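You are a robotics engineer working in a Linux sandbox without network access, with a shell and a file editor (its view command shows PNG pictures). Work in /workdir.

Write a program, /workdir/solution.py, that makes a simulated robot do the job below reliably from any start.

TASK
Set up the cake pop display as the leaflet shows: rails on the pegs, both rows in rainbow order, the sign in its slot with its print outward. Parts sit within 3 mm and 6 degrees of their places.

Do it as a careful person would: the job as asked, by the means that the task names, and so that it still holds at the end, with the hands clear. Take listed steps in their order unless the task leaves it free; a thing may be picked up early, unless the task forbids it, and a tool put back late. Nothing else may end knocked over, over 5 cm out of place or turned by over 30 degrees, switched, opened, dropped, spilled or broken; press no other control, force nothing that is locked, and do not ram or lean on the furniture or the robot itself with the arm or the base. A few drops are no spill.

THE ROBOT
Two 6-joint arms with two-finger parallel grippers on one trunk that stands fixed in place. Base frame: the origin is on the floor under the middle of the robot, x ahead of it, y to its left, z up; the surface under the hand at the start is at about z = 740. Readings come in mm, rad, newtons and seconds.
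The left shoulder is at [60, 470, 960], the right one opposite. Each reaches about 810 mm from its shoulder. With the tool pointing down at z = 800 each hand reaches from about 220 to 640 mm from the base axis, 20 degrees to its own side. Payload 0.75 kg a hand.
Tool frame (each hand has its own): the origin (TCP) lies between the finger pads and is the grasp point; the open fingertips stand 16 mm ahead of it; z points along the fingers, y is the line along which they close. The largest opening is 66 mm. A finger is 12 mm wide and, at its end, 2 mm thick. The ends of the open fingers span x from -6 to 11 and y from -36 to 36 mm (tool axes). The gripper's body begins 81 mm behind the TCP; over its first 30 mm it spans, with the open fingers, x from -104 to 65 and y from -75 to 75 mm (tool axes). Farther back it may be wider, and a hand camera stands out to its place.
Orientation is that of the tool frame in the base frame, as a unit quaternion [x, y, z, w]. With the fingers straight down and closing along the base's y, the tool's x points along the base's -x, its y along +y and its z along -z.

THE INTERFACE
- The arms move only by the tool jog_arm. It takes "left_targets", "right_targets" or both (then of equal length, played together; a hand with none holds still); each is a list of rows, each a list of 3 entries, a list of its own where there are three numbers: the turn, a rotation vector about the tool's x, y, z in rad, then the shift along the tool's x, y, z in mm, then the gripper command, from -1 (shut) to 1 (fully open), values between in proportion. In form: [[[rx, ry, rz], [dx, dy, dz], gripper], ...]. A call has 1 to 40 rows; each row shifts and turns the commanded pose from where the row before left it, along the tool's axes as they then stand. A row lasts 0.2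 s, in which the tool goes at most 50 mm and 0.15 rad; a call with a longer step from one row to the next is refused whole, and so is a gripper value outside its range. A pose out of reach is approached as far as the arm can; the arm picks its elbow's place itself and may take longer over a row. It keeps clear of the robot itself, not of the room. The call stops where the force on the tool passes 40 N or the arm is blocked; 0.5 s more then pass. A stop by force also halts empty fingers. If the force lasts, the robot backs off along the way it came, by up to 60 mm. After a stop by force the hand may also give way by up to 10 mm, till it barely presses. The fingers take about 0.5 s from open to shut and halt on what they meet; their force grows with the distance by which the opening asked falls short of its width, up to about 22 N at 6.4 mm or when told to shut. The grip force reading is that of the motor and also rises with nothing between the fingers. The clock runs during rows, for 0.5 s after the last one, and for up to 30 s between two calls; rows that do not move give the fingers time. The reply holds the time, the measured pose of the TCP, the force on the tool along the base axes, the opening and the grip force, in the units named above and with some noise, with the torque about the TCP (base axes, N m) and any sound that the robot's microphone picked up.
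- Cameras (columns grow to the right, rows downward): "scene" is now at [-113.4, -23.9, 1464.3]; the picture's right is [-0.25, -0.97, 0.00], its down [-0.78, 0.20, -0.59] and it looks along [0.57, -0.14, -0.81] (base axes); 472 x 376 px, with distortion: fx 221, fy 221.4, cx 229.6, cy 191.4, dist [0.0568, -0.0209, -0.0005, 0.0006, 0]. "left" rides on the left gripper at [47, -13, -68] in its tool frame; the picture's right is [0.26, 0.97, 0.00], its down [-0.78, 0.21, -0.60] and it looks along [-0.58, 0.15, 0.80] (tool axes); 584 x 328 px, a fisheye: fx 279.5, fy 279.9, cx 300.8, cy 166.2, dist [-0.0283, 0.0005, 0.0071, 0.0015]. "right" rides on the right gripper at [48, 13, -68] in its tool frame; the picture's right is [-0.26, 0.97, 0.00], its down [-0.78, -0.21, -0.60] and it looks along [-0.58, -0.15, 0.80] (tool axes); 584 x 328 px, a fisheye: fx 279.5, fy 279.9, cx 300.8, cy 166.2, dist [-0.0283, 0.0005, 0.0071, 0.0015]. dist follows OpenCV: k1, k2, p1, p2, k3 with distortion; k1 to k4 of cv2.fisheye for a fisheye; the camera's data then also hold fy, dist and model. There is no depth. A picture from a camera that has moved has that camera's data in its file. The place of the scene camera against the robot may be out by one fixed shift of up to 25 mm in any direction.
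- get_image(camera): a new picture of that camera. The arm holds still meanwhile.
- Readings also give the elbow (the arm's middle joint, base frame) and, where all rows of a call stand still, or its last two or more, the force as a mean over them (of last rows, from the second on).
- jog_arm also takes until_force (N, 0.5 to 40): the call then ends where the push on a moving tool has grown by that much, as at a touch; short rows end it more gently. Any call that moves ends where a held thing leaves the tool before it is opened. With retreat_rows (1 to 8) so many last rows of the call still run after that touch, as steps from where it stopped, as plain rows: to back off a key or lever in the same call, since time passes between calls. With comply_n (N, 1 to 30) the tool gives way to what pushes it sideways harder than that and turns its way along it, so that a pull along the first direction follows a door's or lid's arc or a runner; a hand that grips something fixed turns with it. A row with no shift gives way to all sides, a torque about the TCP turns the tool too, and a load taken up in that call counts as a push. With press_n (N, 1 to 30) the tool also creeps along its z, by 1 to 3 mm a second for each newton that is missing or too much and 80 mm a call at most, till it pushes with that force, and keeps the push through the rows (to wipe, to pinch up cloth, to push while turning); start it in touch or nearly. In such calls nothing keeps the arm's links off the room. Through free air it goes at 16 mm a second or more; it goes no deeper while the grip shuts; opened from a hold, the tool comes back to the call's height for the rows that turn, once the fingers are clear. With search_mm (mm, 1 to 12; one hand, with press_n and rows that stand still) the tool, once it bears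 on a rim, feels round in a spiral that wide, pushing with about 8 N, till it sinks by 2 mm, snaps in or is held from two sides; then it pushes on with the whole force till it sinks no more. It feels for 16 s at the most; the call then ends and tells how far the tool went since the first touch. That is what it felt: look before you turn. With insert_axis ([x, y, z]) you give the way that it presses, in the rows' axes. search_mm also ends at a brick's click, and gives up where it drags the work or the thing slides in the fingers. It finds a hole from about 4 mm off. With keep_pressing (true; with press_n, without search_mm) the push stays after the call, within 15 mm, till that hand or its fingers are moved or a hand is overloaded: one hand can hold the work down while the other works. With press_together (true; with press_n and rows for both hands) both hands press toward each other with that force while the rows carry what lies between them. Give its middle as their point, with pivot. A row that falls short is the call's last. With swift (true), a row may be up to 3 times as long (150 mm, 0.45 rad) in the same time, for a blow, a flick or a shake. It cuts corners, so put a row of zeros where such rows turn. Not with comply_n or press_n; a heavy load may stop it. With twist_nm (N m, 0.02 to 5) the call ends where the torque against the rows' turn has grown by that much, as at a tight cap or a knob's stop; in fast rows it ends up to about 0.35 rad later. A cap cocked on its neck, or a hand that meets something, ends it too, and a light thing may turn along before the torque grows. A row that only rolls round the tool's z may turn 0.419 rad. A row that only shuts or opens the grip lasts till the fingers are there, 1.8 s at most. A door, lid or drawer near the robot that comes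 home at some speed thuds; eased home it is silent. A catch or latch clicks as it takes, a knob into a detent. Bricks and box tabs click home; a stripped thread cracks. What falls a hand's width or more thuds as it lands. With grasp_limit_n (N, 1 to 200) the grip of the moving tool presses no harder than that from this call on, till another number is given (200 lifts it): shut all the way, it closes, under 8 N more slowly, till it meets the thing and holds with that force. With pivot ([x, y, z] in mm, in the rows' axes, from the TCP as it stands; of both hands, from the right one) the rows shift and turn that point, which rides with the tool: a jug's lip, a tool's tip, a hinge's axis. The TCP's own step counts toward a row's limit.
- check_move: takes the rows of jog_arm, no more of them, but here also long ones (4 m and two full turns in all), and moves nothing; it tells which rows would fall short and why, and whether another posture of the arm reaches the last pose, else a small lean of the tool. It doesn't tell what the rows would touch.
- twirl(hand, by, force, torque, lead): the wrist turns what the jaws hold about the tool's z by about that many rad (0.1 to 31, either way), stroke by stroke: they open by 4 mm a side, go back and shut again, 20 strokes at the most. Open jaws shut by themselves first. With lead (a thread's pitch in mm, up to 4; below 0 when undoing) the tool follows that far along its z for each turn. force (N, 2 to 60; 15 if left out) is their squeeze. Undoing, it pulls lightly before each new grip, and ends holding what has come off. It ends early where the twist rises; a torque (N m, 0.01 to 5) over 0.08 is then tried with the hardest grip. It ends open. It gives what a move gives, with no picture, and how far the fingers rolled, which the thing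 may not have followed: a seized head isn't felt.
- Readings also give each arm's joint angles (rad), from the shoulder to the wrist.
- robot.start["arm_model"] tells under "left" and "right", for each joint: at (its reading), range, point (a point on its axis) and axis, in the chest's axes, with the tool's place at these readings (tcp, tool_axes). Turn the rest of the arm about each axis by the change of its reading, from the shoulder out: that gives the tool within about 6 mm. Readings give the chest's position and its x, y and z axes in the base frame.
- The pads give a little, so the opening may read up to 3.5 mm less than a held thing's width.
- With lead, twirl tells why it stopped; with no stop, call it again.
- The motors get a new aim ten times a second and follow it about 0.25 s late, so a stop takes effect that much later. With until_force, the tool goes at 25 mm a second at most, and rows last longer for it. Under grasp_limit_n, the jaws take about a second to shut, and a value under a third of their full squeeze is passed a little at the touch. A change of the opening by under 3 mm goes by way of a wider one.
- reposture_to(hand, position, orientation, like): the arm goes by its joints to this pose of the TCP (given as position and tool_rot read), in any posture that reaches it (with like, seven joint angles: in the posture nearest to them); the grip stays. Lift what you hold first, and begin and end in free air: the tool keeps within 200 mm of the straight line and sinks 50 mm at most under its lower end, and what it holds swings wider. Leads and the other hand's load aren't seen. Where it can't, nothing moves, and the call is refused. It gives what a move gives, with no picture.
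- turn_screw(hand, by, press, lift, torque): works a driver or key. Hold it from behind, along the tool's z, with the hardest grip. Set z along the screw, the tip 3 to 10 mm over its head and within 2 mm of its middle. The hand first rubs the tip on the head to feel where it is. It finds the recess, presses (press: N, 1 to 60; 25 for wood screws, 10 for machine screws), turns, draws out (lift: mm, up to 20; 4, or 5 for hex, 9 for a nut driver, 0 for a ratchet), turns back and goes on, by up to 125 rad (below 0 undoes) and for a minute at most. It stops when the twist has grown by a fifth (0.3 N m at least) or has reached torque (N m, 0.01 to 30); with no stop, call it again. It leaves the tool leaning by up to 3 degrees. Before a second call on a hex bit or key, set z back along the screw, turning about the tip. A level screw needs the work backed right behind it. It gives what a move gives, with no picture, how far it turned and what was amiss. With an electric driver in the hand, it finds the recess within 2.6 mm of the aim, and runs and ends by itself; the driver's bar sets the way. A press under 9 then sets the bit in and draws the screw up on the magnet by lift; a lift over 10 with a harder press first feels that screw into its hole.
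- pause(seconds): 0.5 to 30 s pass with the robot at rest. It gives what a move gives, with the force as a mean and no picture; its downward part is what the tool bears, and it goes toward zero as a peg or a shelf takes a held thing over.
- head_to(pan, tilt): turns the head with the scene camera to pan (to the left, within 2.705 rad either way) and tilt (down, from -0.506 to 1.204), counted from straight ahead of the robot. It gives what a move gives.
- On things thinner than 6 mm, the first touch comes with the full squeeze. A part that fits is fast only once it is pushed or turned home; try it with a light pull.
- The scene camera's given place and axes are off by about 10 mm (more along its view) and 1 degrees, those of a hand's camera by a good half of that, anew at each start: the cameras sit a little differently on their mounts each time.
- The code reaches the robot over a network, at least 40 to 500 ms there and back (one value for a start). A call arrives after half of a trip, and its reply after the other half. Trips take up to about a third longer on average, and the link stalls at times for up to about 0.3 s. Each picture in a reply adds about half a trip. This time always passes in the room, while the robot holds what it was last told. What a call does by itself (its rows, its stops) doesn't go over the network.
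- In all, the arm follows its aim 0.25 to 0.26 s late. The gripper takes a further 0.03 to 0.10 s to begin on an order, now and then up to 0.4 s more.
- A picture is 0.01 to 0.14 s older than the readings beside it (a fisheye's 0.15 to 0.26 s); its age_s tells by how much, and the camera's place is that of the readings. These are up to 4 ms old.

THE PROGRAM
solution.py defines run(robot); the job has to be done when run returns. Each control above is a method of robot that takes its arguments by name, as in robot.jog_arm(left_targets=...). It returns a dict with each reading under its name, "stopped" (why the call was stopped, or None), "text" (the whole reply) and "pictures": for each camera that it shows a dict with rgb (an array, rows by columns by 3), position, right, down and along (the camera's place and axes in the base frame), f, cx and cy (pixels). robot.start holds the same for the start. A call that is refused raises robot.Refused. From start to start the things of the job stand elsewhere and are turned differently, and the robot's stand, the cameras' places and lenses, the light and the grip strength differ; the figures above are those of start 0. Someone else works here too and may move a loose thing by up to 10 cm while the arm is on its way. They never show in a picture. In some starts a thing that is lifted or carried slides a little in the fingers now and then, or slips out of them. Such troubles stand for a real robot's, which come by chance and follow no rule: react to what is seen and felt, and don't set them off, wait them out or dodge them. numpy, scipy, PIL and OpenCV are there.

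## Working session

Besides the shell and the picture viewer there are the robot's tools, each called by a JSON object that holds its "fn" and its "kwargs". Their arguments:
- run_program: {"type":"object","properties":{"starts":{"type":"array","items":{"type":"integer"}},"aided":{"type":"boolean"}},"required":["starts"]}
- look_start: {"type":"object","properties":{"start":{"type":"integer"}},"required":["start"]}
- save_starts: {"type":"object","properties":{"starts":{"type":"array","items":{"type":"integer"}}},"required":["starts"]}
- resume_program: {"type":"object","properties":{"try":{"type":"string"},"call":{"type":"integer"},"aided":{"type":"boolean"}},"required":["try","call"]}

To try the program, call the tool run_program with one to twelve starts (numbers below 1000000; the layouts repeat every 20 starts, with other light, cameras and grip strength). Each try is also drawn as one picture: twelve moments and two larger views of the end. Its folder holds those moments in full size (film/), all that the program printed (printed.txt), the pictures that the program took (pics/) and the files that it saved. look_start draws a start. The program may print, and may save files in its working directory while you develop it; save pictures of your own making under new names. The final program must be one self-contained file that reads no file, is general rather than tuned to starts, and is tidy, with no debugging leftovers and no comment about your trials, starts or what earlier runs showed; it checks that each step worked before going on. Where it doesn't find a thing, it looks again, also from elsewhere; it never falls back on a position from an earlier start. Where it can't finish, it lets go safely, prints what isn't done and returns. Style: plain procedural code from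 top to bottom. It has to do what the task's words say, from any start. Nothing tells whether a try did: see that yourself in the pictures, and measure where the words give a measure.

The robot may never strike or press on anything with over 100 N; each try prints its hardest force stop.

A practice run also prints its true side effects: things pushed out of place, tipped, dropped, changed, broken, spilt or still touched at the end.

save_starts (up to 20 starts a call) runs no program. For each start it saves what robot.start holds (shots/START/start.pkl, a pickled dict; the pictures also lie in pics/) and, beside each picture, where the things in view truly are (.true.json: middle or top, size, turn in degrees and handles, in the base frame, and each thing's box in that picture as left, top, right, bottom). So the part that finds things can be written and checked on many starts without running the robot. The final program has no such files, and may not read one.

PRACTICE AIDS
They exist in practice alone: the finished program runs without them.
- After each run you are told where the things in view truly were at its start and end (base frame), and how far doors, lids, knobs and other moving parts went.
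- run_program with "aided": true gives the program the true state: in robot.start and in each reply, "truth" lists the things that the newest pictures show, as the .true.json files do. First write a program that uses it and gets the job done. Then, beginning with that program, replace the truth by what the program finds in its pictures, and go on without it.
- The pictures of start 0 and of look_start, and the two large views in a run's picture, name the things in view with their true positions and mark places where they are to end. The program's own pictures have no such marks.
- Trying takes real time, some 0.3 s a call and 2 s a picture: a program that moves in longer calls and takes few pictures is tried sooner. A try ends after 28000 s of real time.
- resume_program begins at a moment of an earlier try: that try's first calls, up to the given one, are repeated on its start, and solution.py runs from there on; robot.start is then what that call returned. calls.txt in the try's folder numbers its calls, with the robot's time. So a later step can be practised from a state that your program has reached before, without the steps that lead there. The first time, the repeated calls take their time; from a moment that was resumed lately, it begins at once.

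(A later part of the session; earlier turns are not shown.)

```bash
cd /workdir; cat src/d_see.py
```

```text
# ---------------------------------------------------------------- seeing

TONES = np.array([[0.22, 0.22, 0.22], [1, -1, 0], [0.5, 0.5, -1]], np.float32)
UNTRACKED = 999


def picture(robot, camera):
    pic = robot.get_image(camera=camera)["pictures"][camera]
    if camera == "scene":
        FRAMES["scene"]["local"] = camera_pose(pic)
    return prepared(pic, camera)


def prepared(pic, camera):
    """A picture with a copy that is rid of thin bright lines, such as the icing, and a map of its dark parts."""
    soft = cv2.GaussianBlur(pic["rgb"].astype(np.float32), (0, 0), 0.7)
    disc = cv2.getStructuringElement(cv2.MORPH_ELLIPSE, (7, 7))
    plain = soft if camera == "scene" else cv2.morphologyEx(soft, cv2.MORPH_OPEN, disc)
    dark = cv2.erode(soft.max(2), disc) < 0.45 * np.percentile(soft.max(2), 95)
    tones = np.dstack([soft @ TONES.T, plain @ TONES.T])
    return dict(pic, camera=camera, soft=soft, plain=plain, dark=dark, tones=tones)


def lens_of(pic):
    return where(pic["camera"] + " lens")


def solids(names, view):
    """The boxes, rods and holes of the named things, in the camera's frame. Sticks only hide things."""
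    boxes, rods, spots = [], [], []
    for owner, name in enumerate(names):
        T = inv(view) @ where(name)
        shape = FRAMES[name]["shape"]
        boxes += [(carry(T, corners), colours, owner) for corners, colours in shape.get("boxes", ())]
        rods += [(carry(T, a), carry(T, b), r, colour, owner if r > STICK_RADIUS else UNTRACKED)
                 for a, b, r, colour in shape.get("rods", ())]
        spots += [(carry(T, centre), T[:3, :3], r, owner) for centre, r in shape.get("spots", ())]
    return boxes, rods, spots


def cast(scene, rays):
    """Depth, colour and owner of what each ray from the camera meets first."""
    boxes, rods, spots = scene
    depth = np.full(len(rays), 5000.0)
    colour = np.tile(np.array(TABLE, float), (len(rays), 1))
    who = np.full(len(rays), -1)
    for corners, (top, side), owner in boxes:
        quads = corners[FACES]
        normals = np.cross(quads[:, 3] - quads[:, 0], quads[:, 2] - quads[:, 1])
        normals *= np.sign(((quads.mean(1) - corners.mean(0)) * normals).sum(1))[:, None]
        slope = normals @ rays.T + 1e-9
        reach = (normals * quads.mean(1)).sum(1)[:, None] / slope
        enter = np.where(slope < 0, reach, 0).max(0)
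        hit = (enter < np.where(slope > 0, reach, 1e9).min(0)) & (enter < depth) & (enter > 0)
        depth[hit], who[hit] = enter[hit], owner
        colour[hit] = np.where((reach[5, hit] == enter[hit])[:, None], top, side)
    for centre, axes, r, owner in spots:
        reach = (centre @ axes[:, 2]) / (rays @ axes[:, 2] + 1e-9)
        inside = reach * (reach - 2 * (rays @ centre)) + centre @ centre < r * r
        colour[inside & (who == owner)] = DARK
    for a, b, r, tint, owner in rods:
        axis = b - a
        ra, rb = rays @ a, rays @ axis
        s = np.clip((ra * rb - a @ axis) / (axis @ axis - rb * rb + 1e-9), 0, 1)
        along = ra + s * rb
        inside = r * r - (a @ a + s * (2 * a @ axis + s * (axis @ axis)) - along * along)
        reach = along - np.sqrt(np.maximum(inside, 0))
        hit = (inside > 0) & (reach < depth) & (reach > 0)
        depth[hit], colour[hit], who[hit] = reach[hit], tint, owner
    return depth, colour, who


def contours(scene):
    """Points on all edges and outlines, each with the step to its neighbour and its owner."""
    boxes, rods, spots = scene
    lines = [(c[i], c[j], owner) for c, _, owner in boxes for i, j in EDGES]
    rings = [(centre, axes[:, 0] * r, axes[:, 1] * r, owner) for centre, axes, r, owner in spots
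             if np.linalg.norm(centre) < 200 * r and unit(centre) @ axes[:, 2] < -0.38]
    for a, b, r, _, owner in rods:
        if owner == UNTRACKED or np.linalg.norm(a) > 150 * r:
            continue
        is_ball = np.array_equal(a, b)
        side = unit(np.cross(a, (0, 1, 0) if is_ball else b - a)) * r
        if not is_ball:
            lines += [(a + side, b + side, owner), (a - side, b - side, owner)]
        for centre in (a,) if is_ball else (a, b):
            shrink = max(1 - r * r / (centre @ centre), 0.01)
            across = side * shrink ** 0.5
            rings.append((centre * shrink, across, np.cross(unit(centre), across), owner))
    points, steps, owners = [np.zeros((0, 3))], [np.zeros((0, 3))], []
    for a, b, owner in lines:
        n = int(np.linalg.norm(b - a) * 0.4973) + 1
        points.append(a + np.outer((np.arange(n) + 0.5) / n, b - a))
        steps.append(np.tile((b - a) / n, (n, 1)))
        owners += [owner] * n
    for centre, u, v, owner in rings:
        n = 12 if u @ u < 40 else 40
        angle = np.arange(n) * 2 * np.pi / n
        points.append(centre + np.outer(np.cos(angle), u) + np.outer(np.sin(angle), v))
        steps.append(5 * unit(np.outer(-np.sin(angle), u) + np.outer(np.cos(angle), v)))
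        owners += [owner] * n
    return np.vstack(points), np.vstack(steps), np.array(owners, int)


def in_picture(pic, uv, margin):
    rows, cols = pic["rgb"].shape[:2]
    inside = np.all((uv > margin) & (uv < np.array([cols, rows]) - 1 - margin), -1)
    if pic["model"] == "fisheye":
        inside &= np.hypot(uv[..., 0] - pic["cx"], uv[..., 1] - pic["cy"]) < 1.04 * pic["f"] - margin
    return inside


def pixels_of(pic, P):
    """The rows and the columns nearest to points given in the camera's frame."""
    uv = np.clip(project(pic, P), 0, np.array(pic["dark"].shape[::-1]) - 1).round().astype(int)
    return uv[..., 1], uv[..., 0]


def behind_robot(pic, P):
    """Which points an arm hides: its outline is drawn generously, so the picture has to be dark there too."""
    robot = solids([*HANDS] + [hand + " arm" for hand in HANDS if hand != pic["camera"]], lens_of(pic))
    return (cast(robot, unit(P))[0] < np.linalg.norm(P, axis=1)) & pic["dark"][pixels_of(pic, P)]


def expected_edges(pic, names, screens):
    """The visible edge points of the named things, and the change of colour across each."""
    view = lens_of(pic)
    P, steps, owner = contours(solids(names, view))
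    uv = project(pic, P)
    tangent = (project(pic, P + 0.1 * steps) - uv) * 10
    spacing = 6 if pic["model"] == "fisheye" else 2.5
    keep = in_picture(pic, uv, 3) & (P[:, 2] > 10)
    keep &= np.arange(len(P)) * 0.618034 % 1 < np.linalg.norm(tangent, axis=1) / spacing
    P, uv, owner, tangent = P[keep], uv[keep], owner[keep], unit(tangent[keep])
    normal = tangent[:, ::-1] * (1, -1)
    flow = np.stack([project(pic, P + 0.1 * e) - uv for e in np.eye(3)], -1) * 10
    aside = np.einsum("nij,nj->ni", np.linalg.pinv(flow), normal)
    rays = unit(np.vstack([P, P + aside, P - aside]))
    depth, colour, who = (np.split(v, 3) for v in cast(solids(names + screens, view), rays))
    step = (colour[1] - colour[2]) @ TONES.T
    keep = (depth[0] > np.linalg.norm(P, axis=1) - 3) & (np.linalg.norm(step, axis=1) > 15)
    iced = np.array([kind_of(name) == "pop" for name in names])[owner, None]
    step = np.hstack([step * ~iced, step * iced])
    keep &= ~behind_robot(pic, rays * np.hstack(depth)[:, None]).reshape(3, -1).any(0)
    keep &= ((who[1] == owner) | (who[2] == owner)) & (np.maximum(who[1], who[2]) < len(names))
    edges = {"P": P, "uv": uv, "owner": owner, "normal": normal, "flow": flow,
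             "step": step / (np.square(step).sum(1, keepdims=True) + 1e-9)}
    return {key: value[keep] for key, value in edges.items()}


def pixel_jacobian(edges, camera, names):
    """How each edge point moves in the picture with each error term."""
    J = np.zeros((len(edges["P"]), 2, len(STATE["cov"])))
    to_camera = inv(where(camera))
    chains = [set(lineage(name)) for name in names]
    mount = set(lineage(camera))
    for link in mount.union(*chains):
        sign = np.array([(link in chain) - (link in mount) for chain in chains])[edges["owner"]]
        rows = np.nonzero(sign)[0]
        T = to_camera @ where(link)
        flow = edges["flow"][rows] * sign[rows, None, None]
        lever = (edges["P"][rows] - T[:3, 3])[:, None]
        part = np.concatenate([np.cross(lever, flow) @ T[:3, :3], flow @ T[:3, :3]], -1)
        if link in ARMS:
            J[rows, :, ARMS[link]["terms"]] = part @ error_jacobian(link)
        else:
            J[rows, :, FRAMES[link]["terms"]] = part
    return J


def sample(image, uv):
    uv = uv.astype(np.float32)
    return cv2.remap(image, uv[..., 0], uv[..., 1], cv2.INTER_LINEAR, borderMode=cv2.BORDER_REPLICATE)


def search(tones, edges, J):
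    """Coarse alignment: tries many likely errors and narrows down on those that fit best."""
    some = slice(None, None, len(J) // 350 + 1)
    uv, normal, step = (edges[key][some] for key in ("uv", "normal", "step"))
    values, vectors = np.linalg.eigh(STATE["cov"])
    root = vectors * np.sqrt(np.maximum(values, 0))
    moves = J[some].reshape(-1, len(root)) @ root
    modes = np.linalg.eigh(moves.T @ moves)[1][:, -9:]
    moves = (moves @ modes).T
    rng = np.random.default_rng(0)
    best, spread = np.zeros((1, 9)), np.ones(9)
    size = np.sqrt(np.square(moves).sum(1) / len(uv)) + 1e-6
    for blur in (12, 8, 8, 5, 5, 3, 3, 2):
        if blur > max(0.8 * np.linalg.norm(size), 3):
            continue
        tries = np.vstack([best, best[rng.integers(len(best), size=500)] + rng.normal(size=(500, 9)) * spread])
        at = uv + (tries @ moves).reshape(len(tries), -1, 2)
        soft = cv2.GaussianBlur(tones, (0, 0), 0.55 * blur)
        match = np.einsum("tnc,nc->tn", sample(soft, at + blur * normal) - sample(soft, at - blur * normal), step)
        score = np.clip(match, -0.3, 0.8).mean(1) - 0.002 * np.square(tries).sum(1)
        best = tries[np.argsort(-score)[:25]]
        spread = np.minimum(0.4 * blur / size, 0.5)
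    return root @ modes @ best[:3].mean(0)


def refine(tones, edges, J, moved, widths):
    """Fine alignment on the nearest edges of the right colours. Gives change, covariance and hits."""
    offsets = np.arange(-12, 12.1, 0.5)
    normal = edges["normal"][:, None]
    at = edges["uv"][:, None] + offsets[:, None] * normal
    strip = sum(sample(tones, at + k * normal[..., ::-1] * (1, -1)) for k in (-1, 0, 1)) / 3
    level = np.einsum("noc,nc->no", strip, edges["step"])
    slope = level[:, 4:] - level[:, :-4]
    before, mid, after = slope[:, :-2], slope[:, 1:-1], slope[:, 2:]
    strength = np.where((mid > before) & (mid >= after) & (mid > 0.12), np.minimum(mid, 0.6), 0)
    place = offsets[3:-3] + 0.25 * np.clip((after - before) / (abs(2 * mid - before - after) + 1e-9), -1, 1)
    H = np.einsum("ni,nik->nk", edges["normal"], J)
    used = H.any(0)
    H, spread, rows = H[:, used], STATE["cov"][:, used], np.arange(len(H))
    change = np.zeros_like(moved)
    for width in widths:
        guess = H @ change[used]
        pick = (strength / (1 + np.square((place - guess[:, None]) / (1.5 * width)))).argmax(1)
        found = place[rows, pick]
        weighted = H.T * (strength[rows, pick] / (1 + np.square((found - guess) / width)) ** 2)
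        information = weighted @ H
        system = np.eye(len(information)) + information @ spread[used]
        change = spread @ np.linalg.solve(system, weighted @ (found + H @ moved[used])) - moved
    cov = STATE["cov"] - spread @ np.linalg.solve(system, information) @ spread.T
    near = 1.1 + 0.35 * np.linalg.norm(edges["flow"][:, 0], axis=1)
    return change, (cov + cov.T) / 2, (strength[rows, pick] > 0) & (abs(found - H @ change[used]) < near)


def agreement(edges, hits, view, names):
    """For each thing with all that it bears, the share of the edges that were found, along its worse axis."""
    across = np.einsum("ni,nij->nj", edges["normal"], edges["flow"]) @ view[:3, :3].T
    shares = {}
    for name in names:
        own = np.array([name in lineage(other) for other in names])[edges["owner"]]
        weights = np.square(unit(across[own] @ where(name)[:3, :2]))
        shares[name] = ((hits[own] @ weights + 1.5) / (weights.sum(0) + 3)).min()
    return shares


def align(pic, names, screens=()):
    """Corrects the model with a picture. Gives the agreement of each named thing with it."""
    camera = pic["camera"] + " lens"
    tones = pic["tones"]
    moved = np.zeros(len(STATE["cov"]))
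    searched = False
    for turn in range(4):
        edges = expected_edges(pic, names, list(screens))
        if len(edges["P"]) < 12:
            return dict.fromkeys(names, 0.5)
        J = pixel_jacobian(edges, camera, names)
        flat = J.reshape(-1, len(moved))
        doubt = np.sqrt(((flat @ STATE["cov"]) * flat).reshape(len(J), -1).sum(1))
        if turn == 0 and np.percentile(doubt, 70) > 3:
            change, searched = search(tones, edges, J), True
        else:
            widths = (5, 3.5, 2.5, 1.7, 1.2) if turn == searched else (2, 1.3, 1, 1)
            change, cov, hits = refine(tones, edges, J, moved, widths)
        correct(change)
        moved += change
        if turn > searched and abs(J @ change).max() < 2:
            break
    STATE["cov"] = cov
    STATE["shown"] = (edges["uv"] + J @ change, hits, edges, J, change, moved)  #DEV
    return agreement(edges, hits, where(camera), names)


def find_ball(pic, name):
    """Shifts a held pop to where its ball shows: first by its hue, then by its outline, without the icing."""
    rgb = pic["plain"] + 8
    to_camera = inv(lens_of(pic)) @ where(name)
    best = carry(to_camera, (0, 0, BALL_HEIGHT))
    hue = unit(np.median(sample(rgb, project(pic, best + grid(6, 6, 1))[None])[0], axis=0))
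    unlike = np.minimum(np.linalg.norm(unit(rgb) - hue, axis=2) / np.linalg.norm(hue - 3 ** -0.5), 1)
    angles = np.linspace(0, 2 * np.pi, 48, endpoint=False)[:, None, None]
    cube = np.mgrid[-7:8, -7:8, -7:8].reshape(3, -1).T
    for step, image in [(1.0, unlike[..., None])] + 3 * [(0.14, rgb)]:
        centres = best + step * (cube * (1, 1, 0) + 3 * cube[:, 2:] * unit(best))
        side = unit(np.cross(centres, (0, 1, 0)))
        rim = np.cos(angles) * side + np.sin(angles) * np.cross(unit(centres), side)
        rim /= np.sqrt(1 - BALL_RADIUS ** 2 / np.square(centres).sum(1, keepdims=True))
        inner, outer = (sample(image, project(pic, centres + rim * (BALL_RADIUS + way * (0.3 + 0.5 * step))))
                        for way in (-1, 1))
        contrast = np.sqrt(np.linalg.norm(outer - inner, axis=2)) if image is rgb else outer - inner
        best = centres[contrast.mean(0).argmax()]
    STATE["rim"] = project(pic, best + rim[:, contrast.mean(0).argmax()] * BALL_RADIUS)  #DEV
    FRAMES[name]["local"] = FRAMES[name]["local"] @ pose(carry(inv(to_camera), best) - (0, 0, BALL_HEIGHT))


def find_tip(pic, name, level, reach):
    """Turns a held pop about its ball to where its pale stick ends over the wood. Gives whether that is plain."""
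    ball = where(name) @ pose((0, 0, BALL_HEIGHT))
    length = np.clip(ball[2, 3] - level, 60, BALL_HEIGHT) - STICK_RADIUS
    ball = inv(lens_of(pic)) @ ball
    rgb = pic["soft"] + 1
    around = sample(rgb, project(pic, carry(ball, grid(14, 14, 1) - (0, 0, length)))[None])[0]
    pale = (rgb[..., 2] - np.percentile(around[:, 2] / around[:, 0], 30) * rgb[..., 0]) / np.median(around[:, 0])
    angles = np.linspace(-1, 1, 5)[:, None, None]
    others = solids([other for other in THINGS if kind_of(other) == "pop" and other != name], lens_of(pic))
    best = np.array([0, 0, -length])
    for half, step, cap in ((reach, 0.75, 0.12), (1.2, 0.15, 1)):
        ends = best + grid(half, half, step)
        axis = unit(ends) @ ball[:3, :3].T
        line = ball[:3, 3] + axis * (length - np.arange(0, 33, 4))[:, None, None]
        side = unit(np.cross(line[0], axis))
        rim = np.cos(angles) * np.cross(side, unit(line[0])) + np.sin(angles) * side
        inside, left, right, within, beyond = (sample(pale, project(pic, points)) for points in (
            line, line + 3.2 * side, line - 3.2 * side, line[0] + 1.1 * rim, line[0] + 3 * rim))
        shaft = np.clip(inside - np.maximum(left, right), 0, cap)[:5].mean(0)
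        tip = np.clip(within - beyond, -cap, cap)
        shows = in_picture(pic, project(pic, line[0]), 3) & (cast(others, unit(line[0]))[2] < 0)
        score = shows + shaft + tip.mean(0) + tip.min(0) + np.minimum(inside, 0.1).mean(0)
        k = (score - 0.002 * np.linalg.norm(ends[:, :2], axis=1)).argmax()
        best = ends[k]
    STATE["tip"] = (shaft[k], 0, inside[2:, k].min(), tip[:, k].min(), best, project(pic, line[0, k] + 2.07 * rim[:, k]))  #DEV
    if not shows[k] or shaft[k] < 0.04 or tip[:, k].min() < 0.035 or inside[2:, k].min() < 0.03:
        return False
    turn = pose((0, 0, BALL_HEIGHT), np.cross((0, 0, -1), unit(best))) @ pose((0, 0, -BALL_HEIGHT))
    FRAMES[name]["local"] = FRAMES[name]["local"] @ turn
    return True
```

```bash
cd /workdir; cat src/e_find.py
```

```text
# ---------------------------------------------------------------- finding things

RAILS, BLOCKS = ("rail 1", "rail 2"), ("block 1", "block 2")
LOOSE = ("stand", *RAILS, *BLOCKS, "rest")
FOUND = (0.001, 0.001, 0.025, 4, 4, 0.3)
IN_HOLE = (0.03, 0.03, 0, 0, 0, 0.7)
IN_SLOT = (0.005, 0.04, 0.01, 0.7, 1, 0.7)
FALLEN = (0.03, 0.1, 0.03, 3, 3, 3)
WAYS = unit(np.random.default_rng(0).normal(size=(30000, 3)))


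def grid(half_x, half_y, step):
    x, y = np.mgrid[-half_x:half_x + 0.1:step, -half_y:half_y + 0.1:step]
    return np.stack([x, y, 0 * x], -1).reshape(-1, 3)


def sweep(pic, name, shifts, turns, blur_mm):
    """Tries a thing at many shifts and turns in its plane, and leaves it at the best."""
    frame = FRAMES[name]
    around, to_camera = frame["local"], inv(lens_of(pic)) @ where(name)
    blur = max(blur_mm * pic["f"] / np.linalg.norm(to_camera[:3, 3]), 1.0)
    tones = cv2.GaussianBlur(pic["tones"], (0, 0), 0.5 * blur)
    family = [other for other in THINGS if name in lineage(other) and (name != "board" or other == name)]
    moves = (shifts @ to_camera[:3, :3].T).astype(np.float32)[:, None]
    best = (-1.0, around)
    for turn in turns:
        frame["local"] = around @ spin(2, turn)
        edges = expected_edges(pic, family + ["board"] * (name != "board"), [])
        own = np.nonzero(edges["owner"] < len(family))[0]
        own = own[::len(own) // 110 + 1]
        if len(own) < 8:
            continue
        at = project(pic, edges["P"][own].astype(np.float32) + moves)
        aside = blur * edges["normal"][own]
        match = np.einsum("tnc,nc->tn", sample(tones, at + aside) - sample(tones, at - aside), edges["step"][own])
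        balance = np.square(edges["normal"][own])
        score = np.clip(match, -0.3, 0.6) @ (balance / (balance.sum(0) + 2)).mean(1)
        STATE["sweep"] = score  #DEV
        if score.max() > best[0]:
            best = (score.max(), around @ pose(shifts[score.argmax()]) @ spin(2, turn))
    frame["local"] = best[1]


def half_size(name):
    return FRAMES[name]["shape"]["boxes"][0][0].max(0)[:2]


def free_shifts(name, shifts, others):
    """Those shifts of a thing that don't put it on one of the others."""
    for other in others:
        apart = abs(carry(inv(where(other)) @ where(name), shifts)[:, :2])
        shifts = shifts[(apart > half_size(other) + half_size(name) - 12).any(1)]
    return shifts


def find(pic, name, half_x, half_y, half_turn, others):
    """Searches a picture for a thing, round the place that it has in the model."""
    shifts = free_shifts(name, grid(half_x, half_y, 8), others)
    sweep(pic, name, shifts, np.arange(-half_turn, half_turn + 0.01, 0.06), 8)
    sweep(pic, name, grid(9, 9, 1.5), np.arange(-0.04, 0.05, 0.02), 5)
    loosen(name, FOUND)


def ball_colour(pic, centre):
    """The most vivid colour round a point of the room, as a unit vector; zero where it can't be seen."""
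    P = carry(inv(lens_of(pic)), centre)
    if behind_robot(pic, P[None])[0] or not in_picture(pic, project(pic, P), 4):
        return np.zeros(3)
    soft = cv2.GaussianBlur(pic["rgb"], (0, 0), 3 * pic["f"] / np.linalg.norm(P))
    colours = unit(sample(soft, project(pic, P + grid(6, 6, 2))[None])[0])
    return unit(np.median(colours[np.argsort(colours.sum(1))[:30]], axis=0))


def sort_pops(pics):
    """Tells the twelve pops in the blocks apart by colour. Gives whether all were plain to see."""
    holes = [(block, seat) for block in BLOCKS for seat in hole_seats(block)]
    seen = unit([sum(ball_colour(pic, carry(where(block) @ seat, (0, 0, BALL_HEIGHT))) for pic in pics)
                 for block, seat in holes])
    pops = [(colour, number) for colour in RAINBOW for number in (1, 2)]
    misfit = np.array([np.linalg.norm(seen - unit(RAINBOW[colour]), axis=1) for colour, _ in pops])
    rows, chosen = linear_sum_assignment(misfit ** 2)
    STATE["likeness"] = (misfit[rows, chosen].max(), misfit, chosen, seen[chosen])  #DEV
    if misfit[rows, chosen].max() > 0.3:
        return False
    for (colour, number), hole in zip(pops, chosen):
        THINGS.append(f"pop {colour} {number}")
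        set_frame(THINGS[-1], *holes[hole], IN_HOLE, pop_shape(colour))
    return True


def find_everything(pic):
    """Builds the model of the table from one picture. Gives whether all parts were found."""
    THINGS[:] = ["board"]
    set_frame("board", None, pose((420, 0, BOARD_HEIGHT)), (0.002, 0.002, 0.02, 25, 25, 1.5))
    find(pic, "board", 128, 168, 0.24, [])
    doubt = STATE["cov"]
    for _ in range(2):
        align(pic, THINGS)
        STATE["cov"] = doubt
    for name in LOOSE:
        others = THINGS[1:]
        THINGS.append(name)
        set_frame(name, "board", np.eye(4))
        if name == "rest":
            THINGS.append("sign")
            set_frame("sign", "rest", pose((0, 0, HOLE_FLOOR)), IN_SLOT)
        find(pic, name, 168, 352, 0.12, others)
    shares = align(pic, THINGS)
    STATE["shares"] = shares  #DEV
    return min(shares[name] for name in LOOSE) > 0.35


def traces(pic, colour):
    """A map of where a picture looks more like a colour than the model explains, and the model's depth."""
    pixels = np.stack(np.indices(pic["dark"].shape)[::-1], -1).reshape(-1, 2)
    rays = np.tile([0.0, 0.0, 1.0], (len(pixels), 1))
    for _ in range(20):
        rays[:, :2] += (pixels - project(pic, rays)) / pic["f"]
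    depth, drawn, who = cast(solids(THINGS, lens_of(pic)), unit(rays))
    hues = unit(pic["soft"] + 1).reshape(-1, 3)
    shown = in_picture(pic, pixels, 1) & ~behind_robot(pic, unit(rays) * depth[:, None])
    usual, unexplained = {colour: unit(colour)}, np.zeros(len(hues))
    for tint in map(tuple, np.unique(drawn[shown][::23], axis=0)):
        own = (drawn == tint).all(1) & shown
        usual[tint] = np.median(hues[own], axis=0)
        unexplained[own] = np.linalg.norm(hues[own] - usual[tint], axis=1)
    most = np.where((who < 0) & (colour in WOOD), 0, 1)  # the table is of wood too
    trace = shown * np.clip((unexplained - np.linalg.norm(hues - usual[colour], axis=1)) / 0.08, -1, most)
    return trace.reshape(pic["dark"].shape), depth.reshape(pic["dark"].shape)


def best_fit(pics, colour, half_length, half_width, start, spans):
    """The pose, within some turns and shifts of the first, at which a bar along y covers most traces of its colour."""
    maps = [traces(pic, colour) for pic in pics]
    is_ball = half_length == half_width
    along, across, _ = grid(half_length - 3, half_width - 3, 6)[::1 if is_ball else 5].T[..., None]
    rng = np.random.default_rng(0)
    tries = rng.uniform(-1, 1, (60000 if is_ball else 20000, 6))
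    for spread in (0.3, 0.25, 0.2, 0.15, 0.12, 0.09, 0.07, 0.05, 0.03, 0.02, 0.01):
        turns, shifts = np.hsplit(np.clip(tries, -1, 1) * spans, 2)
        axes = Rotation.from_rotvec(turns).apply((0, 1, 0))
        x, _, z = carry(inv(where("board")) @ start, shifts).T
        score = 0.1 * (np.minimum(z - half_length * abs(axes[:, 2]) - 4, 0) + np.minimum(LEAFLET_X - x, 0))
        for place in MISTAKEN * is_ball:
            score -= 3 * (np.linalg.norm(carry(start, shifts) - place, axis=1) < 30)
        for pic, (trace, depth) in zip(pics, maps):
            T = inv(lens_of(pic)) @ start
            middle, axis = carry(T, shifts)[:, None], (axes @ T[:3, :3].T)[:, None]
            side = np.cross(middle, axis)
            P = middle + along * axis + across * unit(side)
            at, distance = pixels_of(pic, P), np.linalg.norm(P, axis=2)
            area = 1 if is_ball else np.linalg.norm(side, axis=2) * (T[:3, 3] @ T[:3, 3]) / distance ** 3
            score += (trace[at] * area * (distance < depth[at] + 10)).mean(1)
        best = np.argsort(-score)[:60]
        noise = rng.normal(size=(3000, 6)) * rng.uniform(0, 1, (3000, 6)) ** 2 * spread * (2, 2, 2, 1, 1, 1)
        tries = np.vstack([tries[best], tries[rng.choice(best, 3000)] + noise])
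    return start @ pose(shifts[best[0]], turns[best[0]]), score.max()


def empty_holes(holders):
    taken = [where(name)[:3, 3] for name in THINGS if FRAMES[name]["parent"] in holders]
    return [(holder, seat) for holder in holders for seat in hole_seats(holder)
            if all(np.linalg.norm(foot - (where(holder) @ seat)[:3, 3]) > 15 for foot in taken)]


def ball_of(name):
    return carry(where(name), (0, 0, BALL_HEIGHT))


def has_fallen(name):
    return kind_of(name) == "pop" and FRAMES[name]["parent"] == "board"


def has_rolled(name):
    return name in RAILS and "spots" not in FRAMES[name]["shape"]


def find_lost_pop(pics, name):
    """Searches on and round the board for a pop's ball, over a hole or fallen. Gives whether it was found."""
    start = pose(carry(where("board"), (20, 0, 90)))
    ball, score = best_fit(pics, RAINBOW[name.split()[1]], 12, 12, start, (0, 0, 0, 270, 520, 90))
    note("ball", name, ball[:3, 3].round(), round(score, 2))  #DEV
    if score < 0.9:
        return False
    set_frame(name, "board", inv(where("board")) @ shifted(ball, (0, 0, -BALL_HEIGHT)), (0, 0, 0, 6, 6, 6))
    for holder, seat in empty_holes([other for other in THINGS if kind_of(other) in ("rail", "block")]):
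        if np.linalg.norm(carry(where(holder) @ seat, (0, 0, BALL_HEIGHT)) - ball[:3, 3]) < 16:
            set_frame(name, holder, seat, IN_HOLE)
    return True


def stick_votes(pic, name):
    """For each way that a pop's stick may point from its ball, how much of a thin pale line a picture shows there."""
    to_camera = inv(lens_of(pic))
    ball, axes = carry(to_camera, ball_of(name)), WAYS @ to_camera[:3, :3].T
    line = ball + axes * np.arange(20, BALL_HEIGHT, 4)[:, None, None]
    side = unit(np.cross(ball, axes))
    inside, left, right = (sample(pic["soft"], project(pic, line + aside * side)) for aside in (0, 4, -4))
    ridge = np.sqrt(np.maximum(((inside - left) * (inside - right)).sum(2), 0))
    return (np.minimum(ridge / 30, 1) * (inside.min(2) > 0.72 * inside.max(2))).mean(0)


def point_stick(name, votes):
    """Turns a pop's model about its ball, till its stick points the way that has most votes."""
    way, parent = WAYS[votes.argmax()], FRAMES[name]["parent"]
    note("stick", ball_of(name).round(), way.round(2), votes.max().round(2))  #DEV
    if votes.max() < 0.6:
        raise RuntimeError(f"the stick of {name} can't be made out")
    side = unit(np.cross(way, (0, 0, 1)))
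    turned = from_axes([side, np.cross(side, way), -way], ball_of(name) + BALL_HEIGHT * way)
    set_frame(name, parent, inv(where(parent)) @ turned, (0, 0, 0, 2, 2, 2))


def settled(T):
    """A rail's pose, raised or lowered till the rail lies on what is under it."""
    eye = T[:3, 3] + (0, 0, 3000)
    rays = unit(carry(T, grid(8, 150, 4)) - eye)
    return shifted(T, (0, 0, 3000 + (cast(solids(THINGS, pose(eye)), rays)[0] * rays[:, 2]).max()))


def rail_guesses(pics, name):
    """How a lost rail may lie: in a seat, on the other rail, or flat or aslant where loose wood shows."""
    last = where(name)
    start = pose((where("board")[0, 3], last[1, 3], BOARD_HEIGHT + 65), (0, 0, np.arctan2(last[1, 0], last[0, 0])))
    middle, _ = best_fit(pics, WOOD[0], 156, 18, start, (0.25, 0, 0.35, 160, 70, 60))
    note("middle", middle[:3, 3].round(), turn_of(middle).round(2))  #DEV
    level = pose(middle[:3, 3], (0, 0, np.arctan2(middle[1, 0], middle[0, 0])))
    poses = [(where("stand") @ pose(seat), "rail") for seat in RAIL_SEATS.values()]
    poses += [(settled(where(other) @ pose((x, y, 0))), "rail")
              for other in RAILS if other in THINGS for x in (-8, 8) for y in (-15, 15)]
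    poses += [(settled(level @ pose((x, 0, 0))), "rolled rail") for x in range(-16, 17, 8)]
    if middle[2, 3] > BOARD_HEIGHT + 20:
        sight = unit((middle - lens_of(pics[0]))[:3, 3] * (1, 0, 1))
        poses += [(shifted(middle, step * sight) @ spin(1, roll) @ pose((0, 0, -13)), "rolled rail")
                  for roll in (0, -0.5, -1) for step in range(-16, 17, 8)]
    holders = ["stand" if T[2, 3] > BOARD_HEIGHT + 10 else "board" for T, _ in poses]
    return [(holder, inv(where(holder)) @ T, shape) for holder, (T, shape) in zip(holders, poses)]


def holes_show(pics, name):
    """Whether a rail's top is darker at the six places of its holes than between them."""
    places = np.array([centre for centre, _ in SHAPES["rail"]["spots"][:6]])[:, None] + grid(5, 14, 1)
    contrasts = []
    for pic in pics:
        T, red = inv(lens_of(pic)) @ where(name), pic["soft"][..., 0] + 1
        at, before, after = (sample(red, project(pic, carry(T, places + (0, y, 0)))) for y in (0, -9, 9))
        contrasts.append(np.clip(1 - at / np.minimum(before, after), -0.1, 0.3).mean(0).max())
    note("holes", np.round(contrasts, 3))  #DEV
    return np.mean(contrasts) > 0.04


def find_lost_bar(pics, name):
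    """Tries the ways in which a rail or the sign may lie. Gives whether one of them fits the pictures."""
    if name == "sign":
        guesses = [("rest", pose(at), name) for at in ((0, 0, HOLE_FLOOR), (5, 0, 16), (-5, 0, 16))]
        guesses.append(("stand", pose(SIGN_SEAT), name))
    else:
        guesses = rail_guesses(pics, name)
    memory, best = remember(), (0.52, None)
    for holder, local, shape in guesses:
        set_frame(name, holder, local, FALLEN, SHAPES[shape])
        loosen(name, (0, 0, 0, 0, 9 * (name in RAILS), 0))
        nearest_first = sorted(pics, key=lambda pic: np.linalg.norm((lens_of(pic) - where(name))[:3, 3]))
        share = np.mean([align(pic, THINGS + [name])[name] for pic in nearest_first])
        apart = all(np.linalg.norm((carry(inv(where(other)) @ where(name), (0, 0, 13)) - (0, 0, 13))[::2]) > 20
                    for other in THINGS if kind_of(other) == kind_of(name))
        note("try", name, holder, carry(where(name), (0, 0, 13)).round(), np.round(share, 2), apart, shape, turn_of(where(name)).round(2))  #DEV
        if apart and share > best[0] + 0.03:
            best = (share, (holder, FRAMES[name]["local"]))
        restore(memory)
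    if best[1]:
        set_frame(name, *best[1], FALLEN)
        if name in RAILS:
            FRAMES[name]["shape"] = SHAPES["rail" if holes_show(pics, name) else "rolled rail"]
    return bool(best[1])


def add_cameras(start):
    """Sets up the cameras' mounts; those of the hands are measured against the fingers."""
    set_frame("scene", None, camera_pose(start["pictures"]["scene"]))
    set_frame("scene lens", "scene", np.eye(4), (0.02, 0.02, 0.02, 16, 16, 28))
    for hand in HANDS:
        pic = prepared(start["pictures"][hand], hand)
        pic["dark"][:] = False
        set_frame(hand + " lens", hand, inv(where(hand)) @ camera_pose(pic), (0.012, 0.012, 0.012, 4, 4, 9))
        set_frame("tips", hand, np.eye(4), shape=fingers(ARMS[hand]["gap"], FINGER_END))
        set_frame("roots", hand, np.eye(4), shape=fingers(ARMS[hand]["gap"], FINGER_ROOT))
        align(pic, ["tips"], ["roots"])


def new_model(start):
    for store in (FRAMES, THINGS, LOST, MISTAKEN, ARMS, STATE):
        store.clear()
    STATE["cov"] = np.zeros((0, 0))
    for hand in HANDS:
        add_arm(hand, start)
    take_readings(start)
    add_cameras(start)
```

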